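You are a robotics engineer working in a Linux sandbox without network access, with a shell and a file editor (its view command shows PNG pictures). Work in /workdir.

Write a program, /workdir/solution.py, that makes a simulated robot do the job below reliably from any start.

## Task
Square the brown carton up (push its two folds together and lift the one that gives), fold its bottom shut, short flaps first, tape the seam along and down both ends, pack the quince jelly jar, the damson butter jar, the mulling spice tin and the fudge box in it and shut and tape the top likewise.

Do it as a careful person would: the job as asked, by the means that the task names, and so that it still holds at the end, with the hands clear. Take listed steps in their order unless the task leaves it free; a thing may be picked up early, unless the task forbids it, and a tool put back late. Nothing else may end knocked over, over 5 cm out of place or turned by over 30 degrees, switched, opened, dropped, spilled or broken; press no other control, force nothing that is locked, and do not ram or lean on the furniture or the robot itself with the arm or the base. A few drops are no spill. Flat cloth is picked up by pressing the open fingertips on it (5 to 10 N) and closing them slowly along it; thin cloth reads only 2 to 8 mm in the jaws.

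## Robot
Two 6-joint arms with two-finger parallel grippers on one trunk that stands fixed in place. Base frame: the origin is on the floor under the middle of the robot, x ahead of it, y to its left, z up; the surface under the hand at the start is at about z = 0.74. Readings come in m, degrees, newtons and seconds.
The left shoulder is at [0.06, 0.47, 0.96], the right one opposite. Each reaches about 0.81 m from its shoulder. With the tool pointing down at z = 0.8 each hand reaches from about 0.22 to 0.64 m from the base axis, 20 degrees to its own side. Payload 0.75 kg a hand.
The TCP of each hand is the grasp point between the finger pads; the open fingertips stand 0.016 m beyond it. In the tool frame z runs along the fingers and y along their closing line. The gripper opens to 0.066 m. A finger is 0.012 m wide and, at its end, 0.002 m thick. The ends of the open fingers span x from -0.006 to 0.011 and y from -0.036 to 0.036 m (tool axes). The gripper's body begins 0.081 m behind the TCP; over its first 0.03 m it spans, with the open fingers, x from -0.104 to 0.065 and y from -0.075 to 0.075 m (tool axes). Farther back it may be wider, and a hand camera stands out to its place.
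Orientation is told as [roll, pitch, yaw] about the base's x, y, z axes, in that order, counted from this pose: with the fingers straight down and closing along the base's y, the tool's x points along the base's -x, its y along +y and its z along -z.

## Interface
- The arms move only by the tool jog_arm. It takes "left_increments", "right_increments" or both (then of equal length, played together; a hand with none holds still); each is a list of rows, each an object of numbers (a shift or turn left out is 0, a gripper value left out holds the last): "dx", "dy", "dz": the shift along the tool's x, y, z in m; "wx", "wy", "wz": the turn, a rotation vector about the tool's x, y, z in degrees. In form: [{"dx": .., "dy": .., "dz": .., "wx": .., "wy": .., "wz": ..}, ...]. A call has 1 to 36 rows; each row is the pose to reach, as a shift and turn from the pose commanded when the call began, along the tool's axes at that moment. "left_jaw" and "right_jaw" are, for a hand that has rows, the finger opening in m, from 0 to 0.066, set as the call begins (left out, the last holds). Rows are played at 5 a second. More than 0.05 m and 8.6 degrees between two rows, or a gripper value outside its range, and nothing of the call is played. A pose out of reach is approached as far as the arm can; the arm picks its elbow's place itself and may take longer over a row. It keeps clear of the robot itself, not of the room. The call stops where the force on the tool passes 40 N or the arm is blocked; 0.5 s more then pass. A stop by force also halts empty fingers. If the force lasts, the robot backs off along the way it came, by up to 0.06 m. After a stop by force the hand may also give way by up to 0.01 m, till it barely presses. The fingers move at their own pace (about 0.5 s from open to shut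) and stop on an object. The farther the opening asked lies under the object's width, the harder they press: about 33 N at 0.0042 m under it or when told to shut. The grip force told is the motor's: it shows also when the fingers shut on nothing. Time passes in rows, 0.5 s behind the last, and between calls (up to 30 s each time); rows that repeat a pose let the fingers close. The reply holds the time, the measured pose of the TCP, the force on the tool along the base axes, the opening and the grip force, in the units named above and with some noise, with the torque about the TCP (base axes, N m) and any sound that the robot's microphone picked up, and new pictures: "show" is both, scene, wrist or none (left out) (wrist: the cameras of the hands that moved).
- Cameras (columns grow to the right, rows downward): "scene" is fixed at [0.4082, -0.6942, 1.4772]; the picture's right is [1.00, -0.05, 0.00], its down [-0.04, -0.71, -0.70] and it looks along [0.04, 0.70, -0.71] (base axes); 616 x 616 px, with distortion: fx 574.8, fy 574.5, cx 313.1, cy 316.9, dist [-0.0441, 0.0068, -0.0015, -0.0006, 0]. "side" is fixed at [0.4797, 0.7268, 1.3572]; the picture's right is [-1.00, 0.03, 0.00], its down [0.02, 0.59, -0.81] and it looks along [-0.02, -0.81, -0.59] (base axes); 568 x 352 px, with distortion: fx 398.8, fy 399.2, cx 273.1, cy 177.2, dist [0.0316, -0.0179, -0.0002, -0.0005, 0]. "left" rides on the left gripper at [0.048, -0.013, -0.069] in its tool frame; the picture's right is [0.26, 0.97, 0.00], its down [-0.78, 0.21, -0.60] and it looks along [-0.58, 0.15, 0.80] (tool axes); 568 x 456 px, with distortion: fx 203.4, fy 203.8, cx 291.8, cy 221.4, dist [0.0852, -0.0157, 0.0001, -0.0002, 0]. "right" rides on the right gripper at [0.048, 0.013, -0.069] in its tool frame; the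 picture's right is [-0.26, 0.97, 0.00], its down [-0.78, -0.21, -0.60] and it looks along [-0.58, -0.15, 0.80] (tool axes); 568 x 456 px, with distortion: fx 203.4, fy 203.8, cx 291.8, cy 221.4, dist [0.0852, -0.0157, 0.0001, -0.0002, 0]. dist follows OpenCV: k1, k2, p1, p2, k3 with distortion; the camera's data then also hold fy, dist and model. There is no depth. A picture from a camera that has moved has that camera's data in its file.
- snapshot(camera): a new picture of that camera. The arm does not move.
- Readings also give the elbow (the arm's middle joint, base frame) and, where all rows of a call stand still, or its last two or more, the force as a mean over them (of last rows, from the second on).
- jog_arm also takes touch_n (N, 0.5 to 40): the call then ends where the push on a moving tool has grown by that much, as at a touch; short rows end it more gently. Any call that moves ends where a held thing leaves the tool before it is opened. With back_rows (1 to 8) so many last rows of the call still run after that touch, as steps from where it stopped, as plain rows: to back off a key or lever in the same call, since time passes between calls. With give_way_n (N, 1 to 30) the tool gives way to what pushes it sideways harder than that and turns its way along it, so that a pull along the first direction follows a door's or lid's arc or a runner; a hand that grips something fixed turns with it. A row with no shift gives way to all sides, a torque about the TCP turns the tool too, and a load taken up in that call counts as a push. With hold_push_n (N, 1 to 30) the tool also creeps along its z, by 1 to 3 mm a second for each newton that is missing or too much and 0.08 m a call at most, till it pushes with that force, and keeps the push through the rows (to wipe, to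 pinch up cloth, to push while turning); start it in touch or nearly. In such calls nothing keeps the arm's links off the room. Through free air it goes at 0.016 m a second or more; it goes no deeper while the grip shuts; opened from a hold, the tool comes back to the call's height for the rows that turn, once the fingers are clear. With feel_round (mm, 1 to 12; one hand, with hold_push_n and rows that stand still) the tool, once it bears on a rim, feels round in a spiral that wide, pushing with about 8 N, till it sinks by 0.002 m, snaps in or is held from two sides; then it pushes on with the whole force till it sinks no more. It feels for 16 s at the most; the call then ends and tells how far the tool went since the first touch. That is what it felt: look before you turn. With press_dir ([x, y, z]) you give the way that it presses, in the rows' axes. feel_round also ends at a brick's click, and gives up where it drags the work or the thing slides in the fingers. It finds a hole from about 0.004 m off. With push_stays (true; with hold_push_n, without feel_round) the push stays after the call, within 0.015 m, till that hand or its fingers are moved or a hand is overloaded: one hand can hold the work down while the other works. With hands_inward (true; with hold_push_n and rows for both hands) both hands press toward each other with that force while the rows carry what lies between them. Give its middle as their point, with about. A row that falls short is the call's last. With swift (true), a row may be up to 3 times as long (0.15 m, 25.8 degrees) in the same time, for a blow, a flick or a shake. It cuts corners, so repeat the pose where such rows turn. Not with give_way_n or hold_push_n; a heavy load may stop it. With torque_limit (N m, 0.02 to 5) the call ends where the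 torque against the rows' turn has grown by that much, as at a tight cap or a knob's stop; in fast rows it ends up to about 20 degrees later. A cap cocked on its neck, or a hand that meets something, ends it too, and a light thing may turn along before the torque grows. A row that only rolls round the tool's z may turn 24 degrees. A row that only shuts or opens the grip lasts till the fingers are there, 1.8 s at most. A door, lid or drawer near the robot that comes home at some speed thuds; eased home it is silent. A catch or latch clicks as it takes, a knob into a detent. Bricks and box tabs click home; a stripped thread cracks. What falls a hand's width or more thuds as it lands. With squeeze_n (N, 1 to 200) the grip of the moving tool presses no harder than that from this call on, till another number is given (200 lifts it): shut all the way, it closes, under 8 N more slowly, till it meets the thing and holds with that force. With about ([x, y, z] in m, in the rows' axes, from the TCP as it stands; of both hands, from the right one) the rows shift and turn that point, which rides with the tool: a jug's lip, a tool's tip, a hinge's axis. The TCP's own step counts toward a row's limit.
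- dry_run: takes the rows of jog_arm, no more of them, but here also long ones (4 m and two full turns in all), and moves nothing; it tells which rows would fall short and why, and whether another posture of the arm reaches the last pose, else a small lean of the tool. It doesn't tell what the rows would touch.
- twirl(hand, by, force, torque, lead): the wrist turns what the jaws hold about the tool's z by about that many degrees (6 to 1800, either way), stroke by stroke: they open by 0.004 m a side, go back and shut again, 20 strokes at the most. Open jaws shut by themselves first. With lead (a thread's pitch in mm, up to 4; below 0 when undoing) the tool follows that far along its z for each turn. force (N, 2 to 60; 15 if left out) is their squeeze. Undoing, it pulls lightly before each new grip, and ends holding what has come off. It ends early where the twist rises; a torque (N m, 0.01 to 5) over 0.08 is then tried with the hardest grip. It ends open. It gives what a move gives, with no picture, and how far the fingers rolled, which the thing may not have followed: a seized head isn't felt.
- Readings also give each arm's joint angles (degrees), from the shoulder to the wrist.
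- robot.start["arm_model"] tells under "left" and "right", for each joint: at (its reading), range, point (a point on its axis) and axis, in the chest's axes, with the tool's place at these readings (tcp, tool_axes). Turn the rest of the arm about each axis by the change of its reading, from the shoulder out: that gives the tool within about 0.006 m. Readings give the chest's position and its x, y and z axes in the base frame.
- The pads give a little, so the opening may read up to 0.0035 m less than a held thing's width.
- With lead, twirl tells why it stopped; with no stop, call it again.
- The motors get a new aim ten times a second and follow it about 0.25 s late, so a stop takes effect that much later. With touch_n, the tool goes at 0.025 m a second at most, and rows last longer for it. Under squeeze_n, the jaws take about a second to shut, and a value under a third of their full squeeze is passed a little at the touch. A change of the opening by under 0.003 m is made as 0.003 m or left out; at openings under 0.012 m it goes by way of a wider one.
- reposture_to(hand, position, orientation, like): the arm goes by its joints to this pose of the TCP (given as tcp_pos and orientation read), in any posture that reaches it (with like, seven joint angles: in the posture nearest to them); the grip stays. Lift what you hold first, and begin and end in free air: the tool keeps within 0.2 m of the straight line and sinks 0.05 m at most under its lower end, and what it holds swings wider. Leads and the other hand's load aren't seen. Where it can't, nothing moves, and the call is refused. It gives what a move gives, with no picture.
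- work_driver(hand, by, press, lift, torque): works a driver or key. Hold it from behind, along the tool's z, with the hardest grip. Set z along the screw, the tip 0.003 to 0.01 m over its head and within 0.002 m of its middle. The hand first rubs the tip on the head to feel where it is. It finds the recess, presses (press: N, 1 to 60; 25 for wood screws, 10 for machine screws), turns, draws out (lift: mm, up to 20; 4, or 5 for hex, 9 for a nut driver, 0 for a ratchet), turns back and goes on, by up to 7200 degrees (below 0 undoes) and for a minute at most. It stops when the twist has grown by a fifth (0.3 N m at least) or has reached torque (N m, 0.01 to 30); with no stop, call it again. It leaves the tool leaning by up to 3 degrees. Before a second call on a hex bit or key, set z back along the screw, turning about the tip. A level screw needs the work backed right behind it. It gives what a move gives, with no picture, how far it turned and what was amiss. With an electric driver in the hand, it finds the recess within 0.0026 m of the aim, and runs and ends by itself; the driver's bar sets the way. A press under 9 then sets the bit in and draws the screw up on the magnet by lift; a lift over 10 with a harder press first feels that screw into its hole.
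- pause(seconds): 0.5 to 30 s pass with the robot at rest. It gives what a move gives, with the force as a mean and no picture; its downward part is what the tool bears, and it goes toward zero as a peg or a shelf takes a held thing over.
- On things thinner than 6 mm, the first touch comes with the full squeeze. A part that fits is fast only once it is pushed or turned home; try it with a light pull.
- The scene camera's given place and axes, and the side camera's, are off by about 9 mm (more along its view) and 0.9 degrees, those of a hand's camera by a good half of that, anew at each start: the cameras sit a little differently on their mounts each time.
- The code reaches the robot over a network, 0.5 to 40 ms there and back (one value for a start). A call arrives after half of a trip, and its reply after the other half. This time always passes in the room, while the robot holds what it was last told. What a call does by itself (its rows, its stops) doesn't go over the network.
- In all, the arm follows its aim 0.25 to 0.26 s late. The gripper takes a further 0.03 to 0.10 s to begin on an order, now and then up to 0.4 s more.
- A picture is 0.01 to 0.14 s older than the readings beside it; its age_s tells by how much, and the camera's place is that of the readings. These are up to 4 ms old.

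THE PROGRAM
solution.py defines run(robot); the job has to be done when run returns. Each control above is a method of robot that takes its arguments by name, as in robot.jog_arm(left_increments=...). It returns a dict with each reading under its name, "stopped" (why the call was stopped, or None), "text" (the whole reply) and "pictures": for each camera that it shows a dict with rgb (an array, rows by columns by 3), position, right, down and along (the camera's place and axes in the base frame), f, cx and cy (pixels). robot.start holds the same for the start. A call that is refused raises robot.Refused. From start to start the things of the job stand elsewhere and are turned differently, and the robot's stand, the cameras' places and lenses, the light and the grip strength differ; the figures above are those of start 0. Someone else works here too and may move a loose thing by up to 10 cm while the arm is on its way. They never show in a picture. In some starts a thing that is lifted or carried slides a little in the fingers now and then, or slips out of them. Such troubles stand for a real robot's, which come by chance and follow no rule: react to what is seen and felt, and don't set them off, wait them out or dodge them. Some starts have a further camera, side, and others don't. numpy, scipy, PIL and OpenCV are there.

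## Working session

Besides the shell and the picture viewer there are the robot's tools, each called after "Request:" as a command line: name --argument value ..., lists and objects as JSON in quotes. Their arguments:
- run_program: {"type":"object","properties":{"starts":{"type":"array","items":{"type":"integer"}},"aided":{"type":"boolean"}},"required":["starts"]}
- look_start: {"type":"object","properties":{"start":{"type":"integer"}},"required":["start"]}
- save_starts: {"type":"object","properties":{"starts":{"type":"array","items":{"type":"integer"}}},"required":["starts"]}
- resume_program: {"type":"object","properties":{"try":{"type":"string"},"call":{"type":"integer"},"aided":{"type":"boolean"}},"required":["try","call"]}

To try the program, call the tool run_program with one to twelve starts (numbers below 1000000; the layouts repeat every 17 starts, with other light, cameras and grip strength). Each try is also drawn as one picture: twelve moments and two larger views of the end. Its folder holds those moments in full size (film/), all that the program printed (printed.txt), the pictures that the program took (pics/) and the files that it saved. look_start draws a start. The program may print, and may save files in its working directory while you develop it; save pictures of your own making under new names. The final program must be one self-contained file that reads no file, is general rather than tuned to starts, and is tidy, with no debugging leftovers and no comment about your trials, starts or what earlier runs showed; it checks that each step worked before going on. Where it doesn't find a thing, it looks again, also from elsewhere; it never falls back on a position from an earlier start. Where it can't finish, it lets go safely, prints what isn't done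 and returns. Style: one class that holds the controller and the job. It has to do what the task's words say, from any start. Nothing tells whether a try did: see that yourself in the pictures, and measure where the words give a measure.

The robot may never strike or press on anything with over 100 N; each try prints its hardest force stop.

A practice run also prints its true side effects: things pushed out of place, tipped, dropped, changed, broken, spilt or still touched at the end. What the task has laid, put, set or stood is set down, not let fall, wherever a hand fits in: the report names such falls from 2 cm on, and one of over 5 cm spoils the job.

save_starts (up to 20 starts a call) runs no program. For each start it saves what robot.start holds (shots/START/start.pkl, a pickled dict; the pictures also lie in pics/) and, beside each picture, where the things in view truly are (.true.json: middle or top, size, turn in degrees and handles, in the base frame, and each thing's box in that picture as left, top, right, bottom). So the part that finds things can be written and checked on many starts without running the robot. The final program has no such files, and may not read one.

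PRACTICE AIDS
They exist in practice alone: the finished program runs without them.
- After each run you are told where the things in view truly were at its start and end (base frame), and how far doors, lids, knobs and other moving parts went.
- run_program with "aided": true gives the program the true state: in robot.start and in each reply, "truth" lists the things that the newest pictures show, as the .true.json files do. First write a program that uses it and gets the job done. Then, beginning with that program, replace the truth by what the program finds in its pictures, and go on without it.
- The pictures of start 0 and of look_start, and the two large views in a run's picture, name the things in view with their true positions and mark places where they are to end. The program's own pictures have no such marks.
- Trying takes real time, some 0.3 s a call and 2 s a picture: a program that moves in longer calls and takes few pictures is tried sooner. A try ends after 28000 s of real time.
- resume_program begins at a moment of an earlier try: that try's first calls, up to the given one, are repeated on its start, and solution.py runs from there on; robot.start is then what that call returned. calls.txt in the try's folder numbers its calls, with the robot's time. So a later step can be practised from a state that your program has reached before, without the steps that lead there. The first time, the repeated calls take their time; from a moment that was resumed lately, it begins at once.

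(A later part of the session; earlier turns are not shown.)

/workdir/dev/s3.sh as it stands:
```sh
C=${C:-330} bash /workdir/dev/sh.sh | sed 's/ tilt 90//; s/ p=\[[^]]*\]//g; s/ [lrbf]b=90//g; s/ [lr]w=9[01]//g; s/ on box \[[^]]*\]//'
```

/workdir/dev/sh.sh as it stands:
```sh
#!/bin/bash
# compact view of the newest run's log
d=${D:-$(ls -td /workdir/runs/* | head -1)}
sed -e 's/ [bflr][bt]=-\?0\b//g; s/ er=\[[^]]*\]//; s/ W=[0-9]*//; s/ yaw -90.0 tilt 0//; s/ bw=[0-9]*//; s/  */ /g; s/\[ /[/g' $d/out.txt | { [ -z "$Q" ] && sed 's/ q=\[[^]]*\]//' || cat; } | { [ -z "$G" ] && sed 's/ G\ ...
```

```bash
cd /workdir/dev; cat cam.py; cat fake.py; cat geo.py; cat mont.py crop.py; cat ../shots/1/pics/*scene*.true.json | head -c 6000; ls ../shots/1 ../shots/1/pics; ls ../runs
```

```text
import numpy as np, json, cv2
from PIL import Image, ImageDraw
class Cam:
    def __init__(s,d,rgb=None):
        s.p=np.array(d['position'],float); M=np.array([d['right'],d['down'],d['along']],float)
        u,_,vt=np.linalg.svd(M); s.M=u@vt
        s.K=np.array([[d['f'],0,d['cx']],[0,d.get('fy',d['f']),d['cy']],[0,0,1.]]); s.D=np.array(d.get('dist',[0]*5),float)
        s.rgb=d.get('rgb') if rgb is None else rgb
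    @staticmethod
    def load(f): return Cam(json.load(open(f[:-4]+'.json')),np.array(Image.open(f).convert('RGB')))
    def px(s,P):
        P=np.asarray(P,float); q=(P-s.p)@s.M.T; z=np.where(q[...,2]>1e-3,q[...,2],np.nan); x=q[...,0]/z; y=q[...,1]/z
        r=x*x+y*y; r=np.where(r<4.5,r,np.nan); k1,k2,p1,p2,k3=s.D; g=1+k1*r+k2*r*r+k3*r**3
        return np.stack([s.K[0,0]*(x*g+2*p1*x*y+p2*(r+2*x*x))+s.K[0,2],s.K[1,1]*(y*g+p1*(r+2*y*y)+2*p2*x*y)+s.K[1,2]],-1)
    def ray(s,uv):
        n=cv2.undistortPointsIter(np.asarray(uv,float).reshape(-1,1,2),s.K,s.D,None,None,(3,30,1e-7)).reshape(-1,2)
        return np.c_[n,np.ones(len(n))]@s.M
    def on(s,uv,z):
        d=s.ray(uv); return s.p+d*((z-s.p[2])/d[:,2])[:,None]
    def plan(s,o,a,b,na,nb,res):
        "picture of the plane o+i*a+j*b; columns along a, rows along b"
        I,J=np.meshgrid(np.arange(na),np.arange(nb)); P=np.asarray(o)+I[...,None]*res*np.asarray(a)+J[...,None]*res*np.asarray(b)
        m=np.nan_to_num(s.px(P),nan=-9).astype(np.float32); return cv2.remap(s.rgb,m[...,0],m[...,1],cv2.INTER_CUBIC)
"offline reach check of solution.py with an ideal robot"
import sys,runpy,os,copy; sys.path.insert(0,'/workdir/dev')
from lib0 import *
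import lib0
class Fake:
    class Refused(Exception): pass
    def __init__(s,prev):
        if prev:
            lg=[e for e in pickle.load(open(f'/workdir/runs/{prev[0]}/log.pkl','rb')) if e['n']<=prev[1]]
            s.start=copy.deepcopy(lg[-1]['L']); s.cmd=dict(lg[-1]['cmd'])
        else:
            k=sys.argv[1] if len(sys.argv)>1 else '0'
            s.start=pickle.load(open(f'/workdir/shots/{k}/start.pkl','rb')); lg=[]
            s.start['truth']=json.load(open(f'/workdir/shots/{k}/pics/000_scene.true.json'))['things']
            s.cmd={h:(np.array(s.start[h+'_tcp_pos']),R0) for h in H}
        s.L={k:v for k,v in s.start.items() if k!='pictures'}; s.L['text']=''; s.t0=s.L['time']
    def rep(s,dt):
        s.L=dict(s.L); s.L['time']=round(s.L['time']+dt,1)
        for h in H:
            s.L[h+'_tcp_pos']=list(s.cmd[h][0]); s.L[h+'_orientation']=list(torpy(s.cmd[h][1]))
            q=ik(h,*s.cmd[h],q6(s.L,h))
            if q is not None: s.L[h+'_joint angles']=list(np.insert(q,2,0))
        return s.L
    def jog_arm(s,**a):
        for h in H:
            if h+'_increments' not in a: continue
            p,R=s.cmd[h]; pp,pR=p,R; n=len(a[h+'_increments'])
            for r in a[h+'_increments']:
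                q=p+R@V(r['dx'],r['dy'],r['dz']); Q=R@rv([r['wx'],r['wy'],r['wz']])
                assert np.linalg.norm(q-pp)<.05 and np.linalg.norm(torv(pR.T@Q))<8.6,('row too long',q-pp,torv(pR.T@Q))
                pp,pR=q,Q
            s.cmd[h]=(pp,pR)
        return s.rep(n*.2+.55)
    def reposture_to(s,hand,position,orientation,like=None):
        s.cmd[hand]=(np.array(position),rpy(*orientation)); s.L[hand+'_joint angles']=like
        assert margin(np.array(like)[[0,1,3,4,5,6]])>0,like
        return s.rep(2.5)
    def pause(s,seconds): return s.rep(seconds)
    def snapshot(s,camera): return {'pictures':{camera:{}}}
os.makedirs('/tmp/fk',exist_ok=True); os.chdir('/tmp/fk')
g=runpy.run_path('/workdir/solution.py'); r=Fake(g.get('PREV')); g['run'](r); print('ok, sim s',round(r.L['time']-r.t0))
from lib0 import *
def boxpts(x,y,d,n=(4,5,3)):
    P=np.array(np.meshgrid(np.linspace(*x,n[0]),np.linspace(*y,n[1]),np.linspace(*d,n[2]))).reshape(3,-1).T
    return np.c_[P[:,:2],.016-P[:,2]]
def hand(w):
    P=[]
    for d in np.linspace(0,.092,16):
        for x in (max(-.03,-.006-d*.3),min(.04,.008+d*.38)):
            for y in (w/2,min(w/2+.003+d*.466,w/2+.042)): P+=[(x,y,.016-d),(x,-y,.016-d)]
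    return np.r_[P,boxpts((-.03,.04),(-.075,.075),(.094,.12),(6,9,3)),boxpts((.04,.065),(-.025,.025),(.095,.115),(3,3,2)),boxpts((-.115,-.07),(-.03,.03),(.112,.155),(4,4,4)),boxpts((-.07,.035),(-.03,.03),(.13,.2),(5,3,4))]
def clear(P,long=(0,0),short=(0,0)):
    "P in carton frame (a,b,height over inside floor): signed distance to the solid round the funnel"
    out=np.full(P.shape[:-1],1.)
    for k,half,top,angs in ((0,.1045,.093,short),(1,.070,.097,long)):
        for s,ang in zip((1,-1),angs):
            u=s*P[...,k]-half; h=P[...,2]-top; o=np.abs(P[...,1-k])-(.072,.107)[k]
            t=np.array([sn(ang),cs(ang)]); e=.075*t
            dw=np.hypot(u,np.maximum(h,0)); c=np.clip(u*t[0]+h*t[1],0,.075); df=np.hypot(u-c*t[0],h-c*t[1])
            under=(u>0)&(u*t[1]-h*t[0]>0)&(h<e[1])
            d=np.minimum(dw,df); d=np.where(o>0,np.hypot(d,o),np.where(under,-np.minimum(d,e[1]-h),d))
            out=np.minimum(out,d)
    return out.min(-1)
def best(c,A,a,b,zt,long,short,azs=range(0,360,15),off=(0,),w=.06,hnd='left'):
    G=hand(w); res=[]
    for az in azs:
        for t in range(0,55,5):
            for sp in (0,180):
                for o in off:
                    R=aim(az,t,sp); p=V(a-o*cs(az),b-o*sn(az),zt)-.016*R[:,2]
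                    pw=V(*c,.748)+Rz(A)@p; Rw=Rz(A)@R
                    q=max((ik(hnd,pw,Rw,flip=f) for f in (0,1)),key=margin)
                    if margin(q)<5 or q[2]<24: continue
                    res.append((round(1000*clear(p+G@R.T,long,short)),az,t,sp,o))
    return max(res) if res else None
if __name__=='__main__':
  for c in ((.33,-.02),(.33,-.06),(.35,-.10),(.35,-.14)):
    for A in (0,-30,-60):
      for long,short in (((55,55),(0,0)),((55,55),(55,55))):
        print(c,f'd={np.hypot(c[0]-.06,c[1]-.47):.2f}',A,short[0],end=' ')
        for n,a,b,zt in (('jarR',0,-.04,.06),('jarL',0,.04,.06),('tinN',-.075,0,.04),('tinF',.075,0,.04)): print(n,best(c,A,a,b,zt,long,short),end=' ')
        for n,a in (('fN',-.062),('fF',.062)): print(n,best(c,A,a,0,.026,long,short,(0,180),(-.02,0,.02)),end=' ')
        print()
import sys,glob,os
from PIL import Image, ImageDraw
def mont(fs,out='/tmp/m.png',n=None,w=None):
    n=n or (1 if len(fs)==1 else 2 if len(fs)<=4 else 3 if len(fs)<=9 else 4)
    w=w or min(1500//n,900)
    ims=[Image.open(f).convert('RGB') for f in fs]
    ims=[im.resize((w,int(im.height*w/im.width)),Image.LANCZOS) for im in ims]
    rows=[ims[i:i+n] for i in range(0,len(ims),n)]
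    M=Image.new('RGB',(w*n,sum(max(i.height for i in r) for r in rows))); y=0;k=0
    for r in rows:
        for j,im in enumerate(r):
            d=ImageDraw.Draw(im); d.rectangle((0,0,150,12),fill=0); d.text((2,0),os.path.basename(fs[k]),fill=(255,255,0)); k+=1
            M.paste(im,(j*w,y))
        y+=max(i.height for i in r)
    M.save(out)
if __name__=='__main__':
    a=sys.argv[1:]; n=w=None
    if a and a[0].startswith('n='): n=int(a.pop(0)[2:])
    if a and a[0].startswith('w='): w=int(a.pop(0)[2:])
    if not a or not a[0].endswith('.png'):
        d=sorted(glob.glob('/workdir/runs/*'),key=os.path.getmtime)[-1]
        fs=[f for f in sorted(glob.glob(d+'/pics/*.png')) if not os.path.basename(f).startswith('000')]
        if a: fs=[f for f in fs if any(x in os.path.basename(f) for x in a)]
    else: fs=a
    print(len(fs)); fs and mont(fs,n=n,w=w)
import sys,glob,os
from PIL import Image, ImageDraw
d=os.environ.get('D') or sorted(glob.glob('/workdir/runs/*'),key=os.path.getmtime)[-1]
cam=sys.argv[1]; box=tuple(map(int,sys.argv[2].split(','))); n=int(sys.argv[3]); sel=sys.argv[4:]
fs=[f for f in sorted(glob.glob(d+f'/pics/*_{cam}.png')) if not os.path.basename(f).startswith('000')]
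if sel: fs=[fs[int(i)] for i in sel]
w=1500//n; h=int(w*(box[3]-box[1])/(box[2]-box[0]))
M=Image.new('RGB',(w*n,h*((len(fs)+n-1)//n)))
for i,f in enumerate(fs):
    im=Image.open(f).convert('RGB').crop(box).resize((w,h),Image.LANCZOS); ImageDraw.Draw(im).text((2,0),os.path.basename(f),fill=(255,255,0)); M.paste(im,(i%n*w,i//n*h))
M.save('/tmp/m.png'); print(len(fs))
{"time_s": 0.0, "things": [{"name": "brown carton", "centre": [0.42, -0.14, 0.742], "size": [0.22, 0.101, 0.004], "yaw": -90.0, "tilt": 0, "foot_top_z": [0.74, 0.743]}, {"name": "quince jelly jar", "centre": [0.458, 0.311, 0.784], "size": [0.054, 0.054, 0.072], "yaw": -84.0, "tilt": 0, "foot_top_z": [0.748, 0.82], "box": [228, 223, 250, 260]}, {"name": "brown carton inside", "top": [0.375, -0.14, 0.818], "size": [0.208, 0.138], "yaw": -90.0}, {"name": "damson butter jar", "centre": [0.459, 0.221, 0.784], "size": [0.054, 0.054, 0.072], "yaw": -84.0, "tilt": 0, "foot_top_z": [0.748, 0.82], "box": [240, 240, 265, 278]}, {"name": "mulling spice tin", "centre": [0.358, 0.31, 0.773], "size": [0.052, 0.052, 0.05], "yaw": -98.0, "tilt": 0, "foot_top_z": [0.748, 0.798], "box": [185, 239, 211, 267]}, {"name": "fudge box", "centre": [0.359, 0.22, 0.766], "size": [0.052, 0.078, 0.036], "yaw": -87.0, "tilt": 0, "foot_top_z": [0.748, 0.784], "box": [187, 260, 230, 293]}, {"name": "brown carton left bottom flap", "centre": [0.335, -0.105, 0.748], "handles": [[0.305, -0.129, 0.749]], "moves": "turns", "axis": [0.0, -1.0, 0.03], "pivot": [0.373, -0.105, 0.748], "now": 0.0, "shut_open": [90.0, 0.0], "box": [213, 349, 282, 412]}, {"name": "brown carton front bottom flap", "centre": [0.331, -0.14, 0.742], "handles": [[0.301, -0.104, 0.742]], "moves": "turns", "axis": [0.0, 1.0, 0.0], "pivot": [0.369, -0.14, 0.742], "now": 0.0, "shut_open":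 [90.0, 0.0], "box": [212, 361, 279, 448]}, {"name": "preserves board", "centre": [0.409, 0.265, 0.744], "size": [0.17, 0.19, 0.008], "yaw": -90.0, "tilt": 0, "foot_top_z": [0.74, 0.748], "box": [176, 250, 278, 299]}, {"name": "brown carton left wall", "centre": [0.42, -0.105, 0.748], "moves": "turns", "axis": [-1.0, 0.0, 0.0], "pivot": [0.42, -0.18, 0.749], "now": 2.0, "shut_open": [90.0, 0.0], "box": [253, 336, 334, 399]}, {"name": "brown carton back bottom flap", "centre": [0.331, -0.29, 0.751], "handles": [[0.301, -0.326, 0.751]], "moves": "turns", "axis": [0.0, -1.0, 0.0], "pivot": [0.369, -0.29, 0.751], "now": 0.0, "shut_open": [90.0, 0.0], "box": [237, 400, 339, 523]}, {"name": "brown carton right bottom flap", "centre": [0.335, -0.325, 0.744], "handles": [[0.305, -0.301, 0.744]], "moves": "turns", "axis": [0.0, 1.0, -0.03], "pivot": [0.373, -0.325, 0.744], "now": -0.0, "shut_open": [90.0, 0.0], "box": [289, 504, 338, 525]}, {"name": "brown carton back wall", "centre": [0.42, -0.29, 0.751], "moves": "turns", "axis": [-1.0, 0.0, 0.0], "pivot": [0.42, -0.4, 0.749], "now": 178.0, "shut_open": [90.0, 0.0], "box": [280, 382, 405, 506]}, {"name": "brown carton left top flap", "centre": [0.505, -0.105, 0.748], "handles": [[0.535, -0.105, 0.748]], "moves": "turns", "axis": [0.0, 1.0, -0.03], "pivot": [0.467, -0.105, 0.748], "now": 0.0, "shut_open": [90.0, 0.0], "box": [300, 327, 373, 382]}, {"name": "brown carton front top flap", "centre": [0.509, -0.14, 0.742], "handles": [[0.539, -0.14, 0.742]], "moves": "turns", "axis": [0.0, -1.0, 0.0], "pivot": [0.471, -0.14, 0.742], "now": 0.0, "shut_open": [90.0, 0.0], "box": [337, 329, 373, 383]}, {"name": "brown carton right wall", "centre": [0.42, -0.325, 0.744], "moves": "turns", "axis": [-1.0, 0.0, 0.0], "pivot": [0.42, -0.25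, 0.743], "now": 2.0, "shut_open": [90.0, 0.0], "box": [341, 482, 402, 506]}]}../shots/1:
pics
start.pkl

../shots/1/pics:
000_left.json
000_left.png
000_left.true.json
000_right.json
000_right.png
000_right.true.json
000_scene.json
000_scene.png
000_scene.true.json
000_side.json
000_side.png
000_side.true.json
002_start0
003_start0
004_start0
005_start0
006_start0
007_start0
008_start0
009_start0
010_start0
011_start4
012_start1
013_start1
014_start1
015_start1
016_start4
017_start1
018_start1
018_start4
019_start0
019_start1
019_start4
020_start1
020_start4
021_start1
021_start4
022_start1
023_start1
024_start1
025_start1
026_start1
027_start1
028_start1
029_start1
030_start1
031_start1
032_start1
033_start1
034_start1
```

View /workdir/start0/pics/000_scene.png

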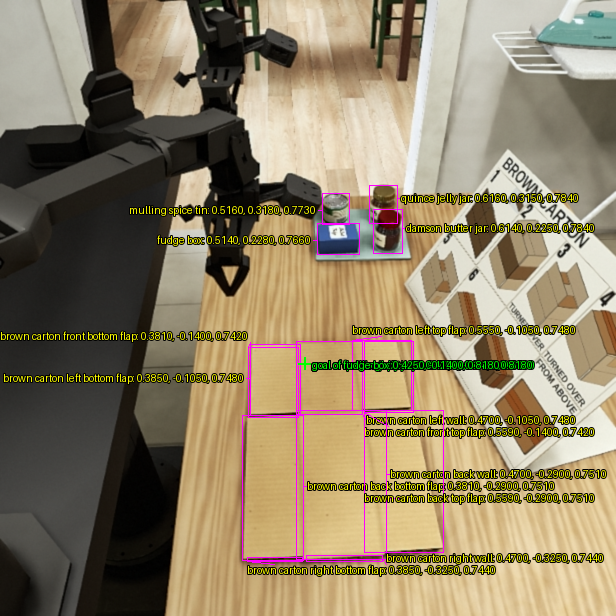

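```bash
cd /workdir/dev; D=/workdir/runs/021_start1 C=300 bash sh.sh | head -60; echo; D=/workdir/runs/030_start1 C=300 bash sh.sh | head -60
```

```text
[1] post t=2.1 C[0.42, -0.14, 0.742] lw=2 rw=2  | l p=[0.42 0.009 0.806] e=[-1 0 2] F=[-14 14 3] w=0.066 g=0
[2] post t=5.1 C[0.42, -0.14, 0.742] lw=2 rw=2 | r p=[0.421 -0.439 0.805] e=[1 0 1] F=[3 0 6] w=0.066 g=0
[3] over t=6.0 C[0.42, -0.14, 0.742] lw=2 rw=2 | l p=[0.422 0.005 0.777] e=[2 1 2] F=[-13 14 4] w=0.0401 g=0 | r p=[0.422 -0.435 0.776] e=[2 -1 1] F=[3 -1 6] w=0.0401 g=0
[4] feel t=6.8 C[0.42, -0.14, 0.742] lw=2 rw=2 | l p=[0.422 0.004 0.77 ] e=[2 0 2] F=[-11 13 5] w=0.0401 g=0 | r p=[0.421 -0.434 0.769] e=[1 0 1] F=[0 -1 4] w=0.0401 g=0
[5] feel t=7.5 C[0.42, -0.14, 0.742] lw=2 rw=2 | l p=[0.422 0.004 0.763] e=[2 0 2] F=[-11 12 5] w=0.0401 g=0 | r p=[0.421 -0.434 0.762] e=[1 0 1] F=[2 -1 5] w=0.0401 g=0
[6] feel t=8.2 C[0.42, -0.14, 0.742] lw=2 rw=2 | l p=[0.422 0.003 0.76 ] e=[3 -1 6] F=[-14 16 10] w=0.0396 g=0 | r p=[0.422 -0.434 0.76 ] e=[3 0 7] F=[-4 -2 18] w=0.0406 g=2
felt {'left': np.float64(0.7453), 'right': np.float64(0.7457)}
[7] t=9.5 C[0.42, -0.14, 0.742] lw=2 rw=2  | l p=[0.422 -0.023 0.76 ] e=[2 1 1] F=[-16 18 5] w=0.0401 g=0 | r p=[0.421 -0.41 0.762] e=[1 -1 -1] F=[12 -2 -7] w=0.0401 g=0
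[8] c=0.006 t=10.3 C[0.419, -0.138, 0.742] lw=2 rw=2  | r p=[0.421 -0.406 0.762] e=[1 -3 -1] F=[8 -3 -7] w=0.0401 g=0
[9] c=0.012 t=11.1 C[0.419, -0.137, 0.742] lw=2 rw=2  | r p=[0.422 -0.405 0.762] e=[2 -8 -1] F=[5 -8 -7] w=0.0401 g=0
[10] c=0.018 t=11.8 C[0.419, -0.135, 0.742] yaw -91.0 tilt 0 lw=2 rw=2  | r p=[0.422 -0.403 0.762] e=[2 -12 -1] F=[5 -12 -7] w=0.0401 g=0
[11] a=9 t=12.9 C[0.419, -0.134, 0.743] yaw -91.0 tilt 1 lw=7 rw=7  | r p=[0.421 -0.401 0.781] e=[1 -12 -3] F=[7 -11 -9] w=0.0401 g=0
[12] 45 t=16.2 C[0.419, -0.136, 0.744] yaw -91.0 tilt 1 lw=41 rw=41  | r p=[0.421 -0.366 0.862] e=[1 -6 -1] F=[-2 -5 -8] w=0.0401 g=0
[13] 90 t=19.1 C[0.418, -0.141, 0.746] yaw -91.0 tilt 2 lw=94 rw=94  | l p=[0.425 -0.011 0.754] e=[5 5 -2] F=[3 0 3] w=0.0401 g=0 | r p=[0.422 -0.256 0.91 ] e=[3 0 8] F=[-10 -5 9] w=0.0401 g=0
[14] 100 t=20.5 C[0.418, -0.141, 0.746] yaw -90.0 tilt 2 lw=104 rw=104  | r p=[0.423 -0.231 0.908] e=[3 1 7] F=[-11 -6 8] w=0.0401 g=0
[15] 110 t=21.8 C[0.423, -0.143, 0.748] yaw -92.0 tilt 3 lw=111 rw=111  | r p=[0.426 -0.218 0.904] e=[6 -10 10] F=[-14 -19 15] w=0.0406 g=2
[16] 120 t=23.1 C[0.426, -0.18, 0.759] yaw -92.0 tilt 9 lw=135 rw=135  | r p=[0.431 -0.209 0.884] e=[11 -23 0] F=[-12 -29 7] w=0.0398 g=0
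[17] 130 t=24.2 stopped in row 3 (right hand): the force on the tool passed its limit at 40 N (the readings are from after the stop); the commanded pose is now the measured one C[0.427, -0.179, 0.759] yaw -92.0 tilt 9 lw=135 rw=135  | r p=[0.437 -0.209 0.884] e=[17 -43 14] F=[5 2 0] w=0.0401 g=0
[18] pause t=26.7 C[0.427, -0.179, 0.759] yaw -92.0 tilt 9 lw=135 rw=135 
[19] release t=30.0 C[0.43, -0.144, 0.742] yaw -94.0 tilt 0 lw=56 rw=56  | r p=[0.419 -0.397 0.918] e=[-1 2 4] F=[0 2 -8] w=0.0401 g=0
[20] left away t=32.8 C[0.43, -0.144, 0.742] yaw -94.0 tilt 0 rw=56 | l p=[0.361 0.181 0.995] e=[14 13 1] F=[13 -8 0] w=0.0401 g=0
[21] before t=38.1 C[0.43, -0.144, 0.742] yaw -94.0 tilt 0 lw=56 rw=56  | r p=[0.274 -0.223 0.885] e=[0 4 6] F=[-2 4 6] w=0.066 g=0
[23] in t=40.3 C[0.437, -0.143, 0.742] yaw -91.0 tilt 0 bb=1 lw=58 rw=58  | r p=[0.381 -0.223 0.879] e=[0 3 8] F=[-4 -7 7] w=0.066 g=0
[24] jaw 0.0 t=41.8 C[0.436, -0.147, 0.743] yaw -91.0 tilt 1 bb=1 ft=1 lw=60 rw=60  | r p=[0.383 -0.223 0.878] e=[2 3 8] F=[-3 -7 9] w=0.0026 g=33
[26] up t=43.3 C[0.432, -0.195, 0.835] yaw -92.0 tilt 1 bb=1 lw=78 rw=78  | r p=[0.38 -0.227 0.985] e=[-1 0 4] F=[1 2 -10] w=0.0026 g=33
[27] pitch t=47.0 C[0.3, -0.109, 0.951] yaw -90.0 tilt 88 bb=1 lw=78 rw=78  | r p=[0.448 -0.129 1.016] e=[-2 1 10] F=[-16 -15 -8] w=0.0026 g=34
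[29] yaw t=50.6 C[0.409, -0.037, 0.931] yaw -179.0 tilt 89 bb=1 lw=78 rw=78  | r p=[0.389 -0.189 0.992] e=[-1 1 6] F=[13 12 2] w=0.0026 g=34
[31] down t=52.3 C[0.411, -0.036, 0.871] yaw -180.0 tilt 90 bb=1 lw=78 rw=78  | r p=[0.39 -0.189 0.931] e=[0 1 9] F=[2 2 5] w=0.0026 g=33 |{'name': 'brown carton', 'centre': [0.411, -0.036, 0.871], 'size': [0.22, 0.101, 0.004], 'yaw': -180.0, 'tilt': 90, 'foot_top_z': [0.818, 0.924]} |{'name': 'brow


[32] post t=54.3 C[0.41, -0.037, 0.87] yaw -180.0 tilt 90 bb=1 lw=78 rw=78  | l p=[0.192 0.176 1.04 ] e=[1 -2 -1] F=[5 -11 3] w=0.0401 g=0
[33] turn t=60.4 C[0.299, -0.199, 0.881] yaw -33.0 tilt 89 lw=78 rw=78  | r p=[0.396 -0.086 0.943] e=[0 0 -1] F=[-13 -16 -5] w=0.0026 g=33
[34] set down t=61.5 C[0.304, -0.204, 0.868] yaw -32.0 tilt 90 lw=81 rw=81  | r p=[0.397 -0.086 0.926] e=[1 0 5] F=[6 5 9] w=0.0026 g=32
[35] before t=65.2 C[0.307, -0.207, 0.866] yaw -32.0 tilt 90 lw=82 rw=82  | l p=[0.22 -0.105 0.942] e=[-3 0 1] F=[-3 18 0] w=0.0 g=26
[36] shear t=66.6 C[0.363, -0.236, 0.866] yaw -32.0 tilt 90 ft=1 lb=1 lw=107 rw=107  | l p=[0.257 -0.129 0.942] e=[-3 0 1] F=[-5 20 0] w=0.0 g=26
[37] back t=68.7 C[0.37, -0.238, 0.866] yaw -32.0 tilt 90 ft=1 lb=1 lw=110 rw=110  | l p=[0.201 -0.091 0.976] e=[0 1 -5] F=[0 1 -9] w=0.0401 g=0
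[38] jaw 0.05 t=70.6 C[0.342, -0.228, 0.866] yaw -32.0 tilt 90 lb=1 lw=97 rw=97  | r p=[0.397 -0.087 0.924] e=[2 -1 3] F=[4 5 2] w=0.0504 g=0
[39] out t=72.4 C[0.342, -0.228, 0.866] yaw -32.0 tilt 90 ft=1 lb=1 lw=97 rw=97  | r p=[0.394 -0.105 1.03 ] e=[-1 2 -2] F=[12 14 5] w=0.0504 g=0 |box [0.3742 -0.1586 0.916 ] -32.0
[41] far t=77.0 C[0.342, -0.228, 0.866] yaw -32.0 tilt 90 ft=1 lb=1 lw=97 rw=97  | l p=[0.258 -0.086 0.976] e=[-1 1 1] F=[-1 -3 2] w=0.0401 g=0 | r p=[0.45 -0.206 0.983] e=[0 -1 2] F=[4 2 6] w=0.066 g=0
[42] both 50 t=79.0 C[0.335, -0.226, 0.866] yaw -32.0 tilt 90 ft=2 lb=52 lw=92 rb=47 rw=92  | l p=[0.295 -0.117 0.96 ] e=[-7 -3 5] F=[-8 20 3] w=0.0401 g=0 | r p=[0.4 -0.18 0.972] e=[6 -5 2] F=[17 9 3] w=0.066 g=0
[43] both 105 t=80.7 C[0.334, -0.227, 0.866] yaw -33.0 tilt 90 fb=-1 ft=2 lb=100 lw=92 rb=99 rw=92  | l p=[0.308 -0.12 0.924] e=[0 -3 10] F=[1 -6 8] w=0.0401 g=0 | r p=[0.367 -0.174 0.914] e=[3 -1 4] F=[4 1 8] w=0.0658 g=0
[44] left out t=82.2 C[0.334, -0.227, 0.866] yaw -33.0 tilt 90 fb=-1 ft=2 lb=102 lw=92 rb=97 rw=92  | l p=[0.229 -0.068 0.973] e=[1 0 -3] F=[2 -18 -2] w=0.0401 g=0
[45] round t=84.2 C[0.334, -0.227, 0.866] yaw -33.0 tilt 90 fb=-1 ft=3 lb=102 lw=92 rb=97 rw=92  | l p=[0.281 -0.012 0.971] e=[-1 0 0] F=[-3 13 3] w=0.0499 g=0
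[47] in t=85.3 C[0.334, -0.228, 0.866] yaw -33.0 tilt 90 fb=-1 ft=3 lb=102 lw=92 rb=97 rw=92  | l p=[0.331 -0.044 0.971] e=[-1 1 0] F=[-5 13 3] w=0.0499 g=0
[48] jaw 0.0 t=86.8 C[0.334, -0.226, 0.866] yaw -33.0 tilt 90 bt=1 fb=-2 ft=2 lb=102 lw=92 rb=97 rw=92  | l p=[0.329 -0.047 0.97 ] e=[-3 -3 -1] F=[-4 8 2] w=0.0024 g=33
[49] long 20 t=88.3 C[0.334, -0.226, 0.866] yaw -33.0 tilt 90 bb=16 bt=1 fb=-2 ft=2 lb=102 lw=92 rb=97 rw=92  | l p=[0.319 -0.063 0.968] e=[-3 -2 5] F=[-3 11 5] w=0.0029 g=33
[50] long 50 t=90.1 C[0.334, -0.225, 0.867] yaw -32.0 tilt 90 bb=44 bt=1 fb=-2 ft=2 lb=102 lw=92 rb=97 rw=92  | l p=[0.304 -0.084 0.952] e=[-5 -4 5] F=[-1 9 6] w=0.0031 g=33
[51] long 72 t=91.8 C[0.334, -0.224, 0.867] yaw -32.0 tilt 90 bb=64 bt=1 fb=-3 ft=1 lb=103 lw=92 rb=97 rw=92  | l p=[0.298 -0.093 0.934] e=[-5 -4 5] F=[-3 13 6] w=0.0038 g=33
[53] right out t=93.3 C[0.335, -0.219, 0.867] yaw -32.0 tilt 88 bb=68 bt=1 fb=-1 ft=-1 lb=89 lw=91 rb=88 rw=91  | r p=[0.356 -0.187 1.03 ] e=[0 -1 -2] F=[-2 0 -7] w=0.066 g=0
[54] round t=95.3 C[0.335, -0.219, 0.867] yaw -32.0 tilt 88 bb=69 bt=1 fb=-1 ft=-1 lb=89 lw=91 rb=88 rw=91  | r p=[0.296 -0.243 0.978] e=[1 0 2] F=[1 0 6] w=0.03 g=0
[55] long 30 t=97.0 C[0.352, -0.21, 0.867] yaw -30.0 tilt 89 bb=70 bt=1 fb=12 ft=-1 lb=89 lw=91 rb=88 rw=91  | r p=[0.324 -0.201 0.975] e=[-2 -4 -3] F=[-11 -14 0] w=0.03 g=0
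[56] long 102 t=99.1 C[0.361, -0.203, 0.866] yaw -28.0 tilt 90 bb=71 bt=4 fb=79 ft=-5 lb=89 lw=91 rb=89 rw=91  | r p=[0.353 -0.161 0.944] e=[5 1 26] F=[-8 -14 35] w=0.0295 g=0
[57] let go t=101.2 C[0.362, -0.202, 0.866] yaw -28.0 tilt 90 bb=63 bt=5 fb=79 ft=-6 lb=89 lw=91 rb=89 rw=91  | l p=[0.32 -0.074 0.932] e=[14 11 -13] F=[5 -7 -10] w=0.0118 g=1
[58] off t=102.3 C[0.362, -0.201, 0.866] yaw -27.0 tilt 90 bb=39 bt=4 fb=90 ft=-5 lb=90 lw=91 rb=90 rw=91  | l p=[0.252 -0.043 0.948] e=[1 -1 -4] F=[2 -15 -7] w=0.0115 g=0
[60] over t=105.7 C[0.426, -0.205, 0.866] yaw -28.0 tilt 90 bb=39 bt=4 fb=90 ft=-7 lb=90 lw=92 rb=90 rw=92  | l p=[0.329 -0.076 0.997] e=[-2 1 0] F=[-6 18 -1] w=0.0658 g=0 | r p=[0.418 -0.162 0.937] e=[-1 9 19] F=[-10 -2 17] w=0.0307 g=2
[61] hold t=107.6 C[0.426, -0.205, 0.866] yaw -28.0 tilt 90 bb=39 bt=4 fb=90 ft=-7 lb=90 lw=92 rb=90 rw=92  | l p=[0.32 -0.097 0.91 ] e=[0 1 1] F=[-5 18 2] w=0.0658 g=0
[62] away t=110.5 C[0.424, -0.215, 0.866] yaw -27.0 tilt 90 bb=39 fb=52 lb=88 lw=92 rb=89 rw=92  | r p=[0.336 -0.334 1.05 ] e=[0 1 0] F=[11 4 4] w=0.03 g=0
```

```bash
cd /workdir/dev; python3 mont.py n=4 ../shots/{0,1,2,3,4,5,6,7,8,9,10,11,12,13,14,15}/pics/000_scene.png
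```

```text
16
```

View /tmp/m.png

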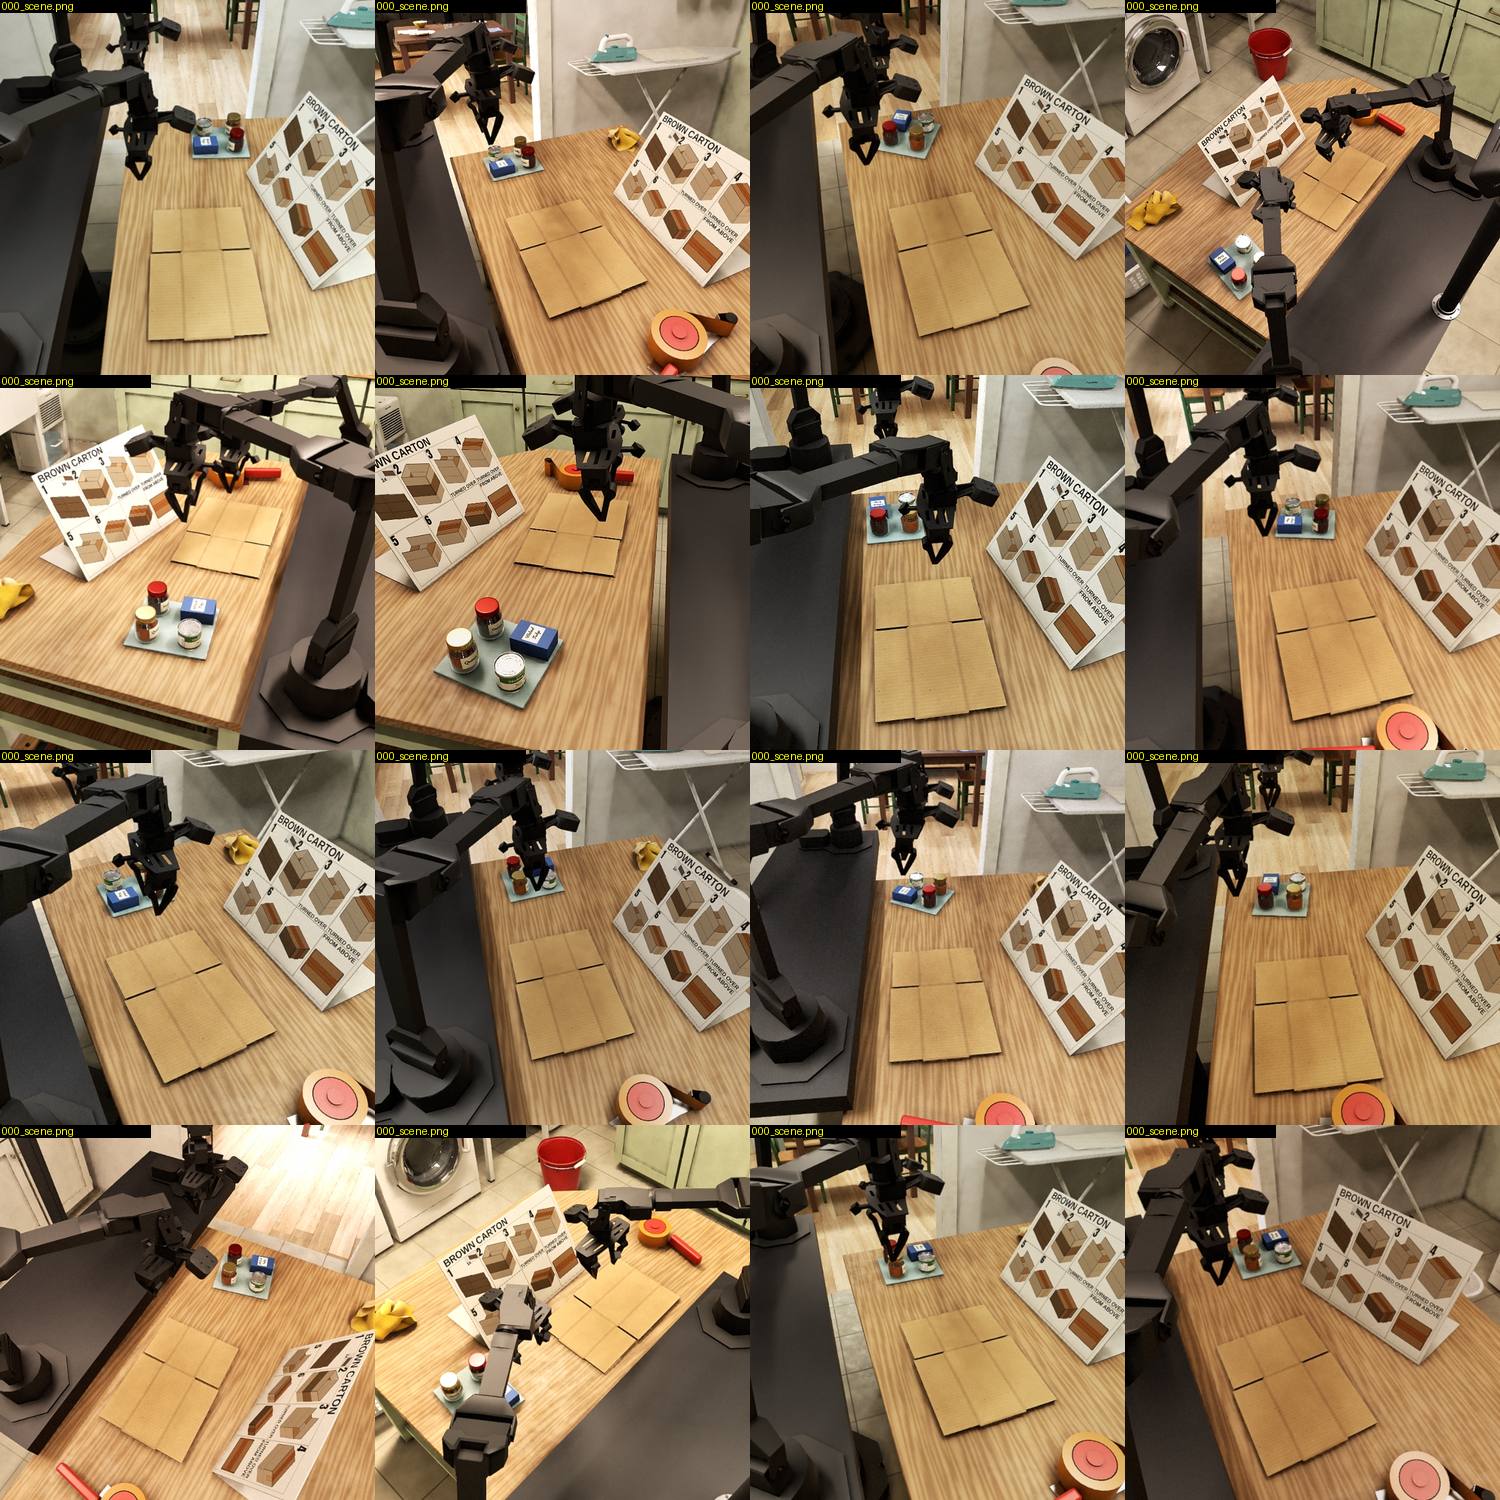

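```bash
cd /workdir/runs; for d in 01[1-9]* 02[01]*; do echo -n "$d: "; grep -o '^\[[0-9]*\].* rw=[0-9-]*' $d/out.txt | sed 's/.* rw=//' | uniq | tr '\n' ' ' | cut -c1-200; echo; done; D=/workdir/runs/034_start1 C=260 bash ../dev/s3.sh | cut -c1-250
```

```text
011_start4: 
012_start1: 2 

013_start1: 2 6 2 

014_start1: 2 12 52 12 34 18 19 6 7 8 4 14 2 14 2 14 2 14 

015_start1: 52 91 31 82 83 89 34 84 85 119 57 56 55 84 111 74 

016_start4: 2 

017_start1: 2 12 41 93 32 82 53 15 26 

018_start1: 2 12 39 93 32 86 135 87 77 

018_start4: 2 

019_start0: 2 

019_start1: 2 7 42 92 32 86 35 34 

019_start4: 2 

020_start1: 2 12 41 94 104 110 128 78 

020_start4: 2 

021_start1: 2 7 41 94 104 111 135 56 58 60 78 

021_start4: 2 


[76] middle t=139.1 C[0.358, -0.203, 0.866] yaw -27.0 | l e=[5 -8 49] F=[2 -7 23] w=0.0658 g=0
[77] near t=140.2 C[0.358, -0.203, 0.866] yaw -27.0 | r e=[2 1 -13] F=[21 5 0] w=0.0218 g=33 | > roller [147 1 -31] lean 1 side 0 want [145 0 -30] 0
[79] near t=141.0 C[0.358, -0.203, 0.866] yaw -27.0 | r e=[2 0 -13] F=[22 4 0] w=0.0218 g=32 | > roller [137 0 -30] lean 1 side 0 want [135 0 -30] 0
[81] press 0.11 t=142.1 C[0.358, -0.203, 0.866] yaw -27.0 | r e=[7 -7 -11] F=[24 3 0] w=0.0218 g=33 | > heard: rip | > roller [128 -4 -30] lean 3 side 0 want [110 0 -30] 0
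[83] press 0.1 t=142.8 C[0.358, -0.203, 0.866] yaw -27.0 | r e=[9 -8 -10] F=[24 2 0] w=0.0223 g=33 | > roller [128 -2 -30] lean 5 side 1 want [100 0 -30] 0
[85] press 0.09 t=143.6 C[0.358, -0.203, 0.866] yaw -27.0 | r e=[9 -9 -9] F=[24 2 0] w=0.023 g=33 | > roller [127 -3 -30] lean 8 side 1 want [90 0 -30] 0
[87] up t=145.3 C[0.358, -0.203, 0.866] yaw -27.0 | r e=[3 -5 -8] F=[-13 -7 -12] w=0.0228 g=34 | > heard: rip | > roller [127 0 -4] lean 8 side 1 want [97 0 -5] 0
[89] edge t=147.9 C[0.358, -0.203, 0.866] yaw -27.0 | r e=[0 0 4] F=[17 4 9] w=0.0218 g=33 | > heard: rip | > roller [86 5 14] lean 0 side 2 want [85 0 0] 0
[91] along t=149.2 C[0.358, -0.203, 0.866] yaw -27.0 | r e=[1 0 7] F=[15 4 10] w=0.0218 g=33 | > heard: rip | > roller [61 5 15] lean 1 side 2 want [60 0 -3] 0
[93] lift t=150.8 C[0.358, -0.203, 0.866] yaw -27.0 | l e=[0 0 -7] F=[1 0 -8] w=0.0658 g=0
[94] aside t=154.5 C[0.358, -0.203, 0.866] yaw -27.0 | l e=[-2 2 0] F=[-17 15 -2] w=0.0658 g=0
[95] press t=156.4 C[0.358, -0.203, 0.866] yaw -27.0 | l e=[3 -6 41] F=[-6 7 20] w=0.0396 g=0 | > roller [60 4 15] lean 1 side 2 want [60 0 -3] 0
[97] along t=158.4 C[0.358, -0.203, 0.866] yaw -27.0 | r e=[0 -1 6] F=[12 6 9] w=0.0218 g=33 | > heard: rip | > roller [23 6 15] lean 9 side 2 want [20 0 -4] 8
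[99] along t=160.4 C[0.358, -0.203, 0.866] yaw -27.0 | r e=[1 0 3] F=[10 8 8] w=0.0218 g=33 | > heard: rip | > roller [-14 8 15] lean 17 side 2 want [-20 0 -5] 16
[101] along t=162.7 C[0.358, -0.203, 0.866] yaw -27.0 | r e=[-1 -2 4] F=[2 2 3] w=0.0218 g=34 | > heard: rip, rip | > roller [-61 7 16] lean 28 side 2 want [-60 0 -8] 28
[103] along t=164.8 C[0.358, -0.203, 0.866] yaw -27.0 | r e=[1 -1 2] F=[2 -3 4] w=0.0218 g=33 | > heard: rip | > roller [-98 6 14] lean 41 side 1 want [-100 0 -12] 40
[105] edge t=167.8 C[0.358, -0.203, 0.866] yaw -27.0 | r e=[-9 3 -9] F=[-5 17 -1] w=0.0221 g=33 | > roller [-126 2 -21] lean 40 side 1 want [-100 0 -25] 45
[107] down t=169.7 C[0.358, -0.203, 0.866] yaw -27.0 | r e=[-9 2 -6] F=[-3 3 2] w=0.0221 g=33 | > heard: snap, rip, snap | > roller [-123 -4 -45] lean 44 side 0 want [-100 
[109] cut 38 t=171.1 C[0.358, -0.203, 0.866] yaw -27.0 | r e=[-5 0 -12] F=[-2 2 -14] w=0.0221 g=33 | > roller [-128 -6 -51] lean 34 side -1 want [-110 0 -55] 38
[111] cut 28 t=172.6 C[0.358, -0.203, 0.866] yaw -27.0 | r e=[-7 2 -7] F=[-4 4 -8] w=0.0221 g=33 | > roller [-134 -5 -46] lean 24 side -1 want [-110 0 -55] 28
[113] cut 18 t=174.2 C[0.358, -0.203, 0.866] yaw -27.0 | r e=[-10 5 -2] F=[-7 3 -7] w=0.0221 g=33 | > roller [-140 -1 -40] lean 13 side 0 want [-110 0 -55] 18
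[115] off t=176.9 C[0.358, -0.203, 0.866] yaw -27.0 | r e=[-2 -2 -8] F=[1 -13 -8] w=0.0221 g=32 | > roller [-184 -1 -21] lean 26 side 0 want [-170 0 -30] 30
[117] up t=179.5 C[0.358, -0.203, 0.866] yaw -27.0 | l e=[0 0 -3] F=[-11 10 -10] w=0.0398 g=0 | r e=[-3 1 -11] F=[0 1 -12] w=0.0221 g=33
[121] clear t=182.5 C[0.358, -0.203, 0.866] yaw -27.0 | r e=[2 1 -7] F=[9 5 5] w=0.0218 g=33
[122] look t=186.2 C[0.358, -0.203, 0.866] yaw -27.0 | l e=[1 -1 -3] F=[2 -19 -2] w=0.0658 g=0
```

```bash
cd /workdir/dev; python3 mont.py n=3 $(ls ../runs/034_start1/pics/*left.png | tail -3) $(ls ../runs/034_start1/pics/*side.png | tail -2) $(ls ../runs/034_start1/pics/*scene.png | tail -1) $(ls ../runs/032_start1/pics/*left.png | tail -3)
```

```text
8
```

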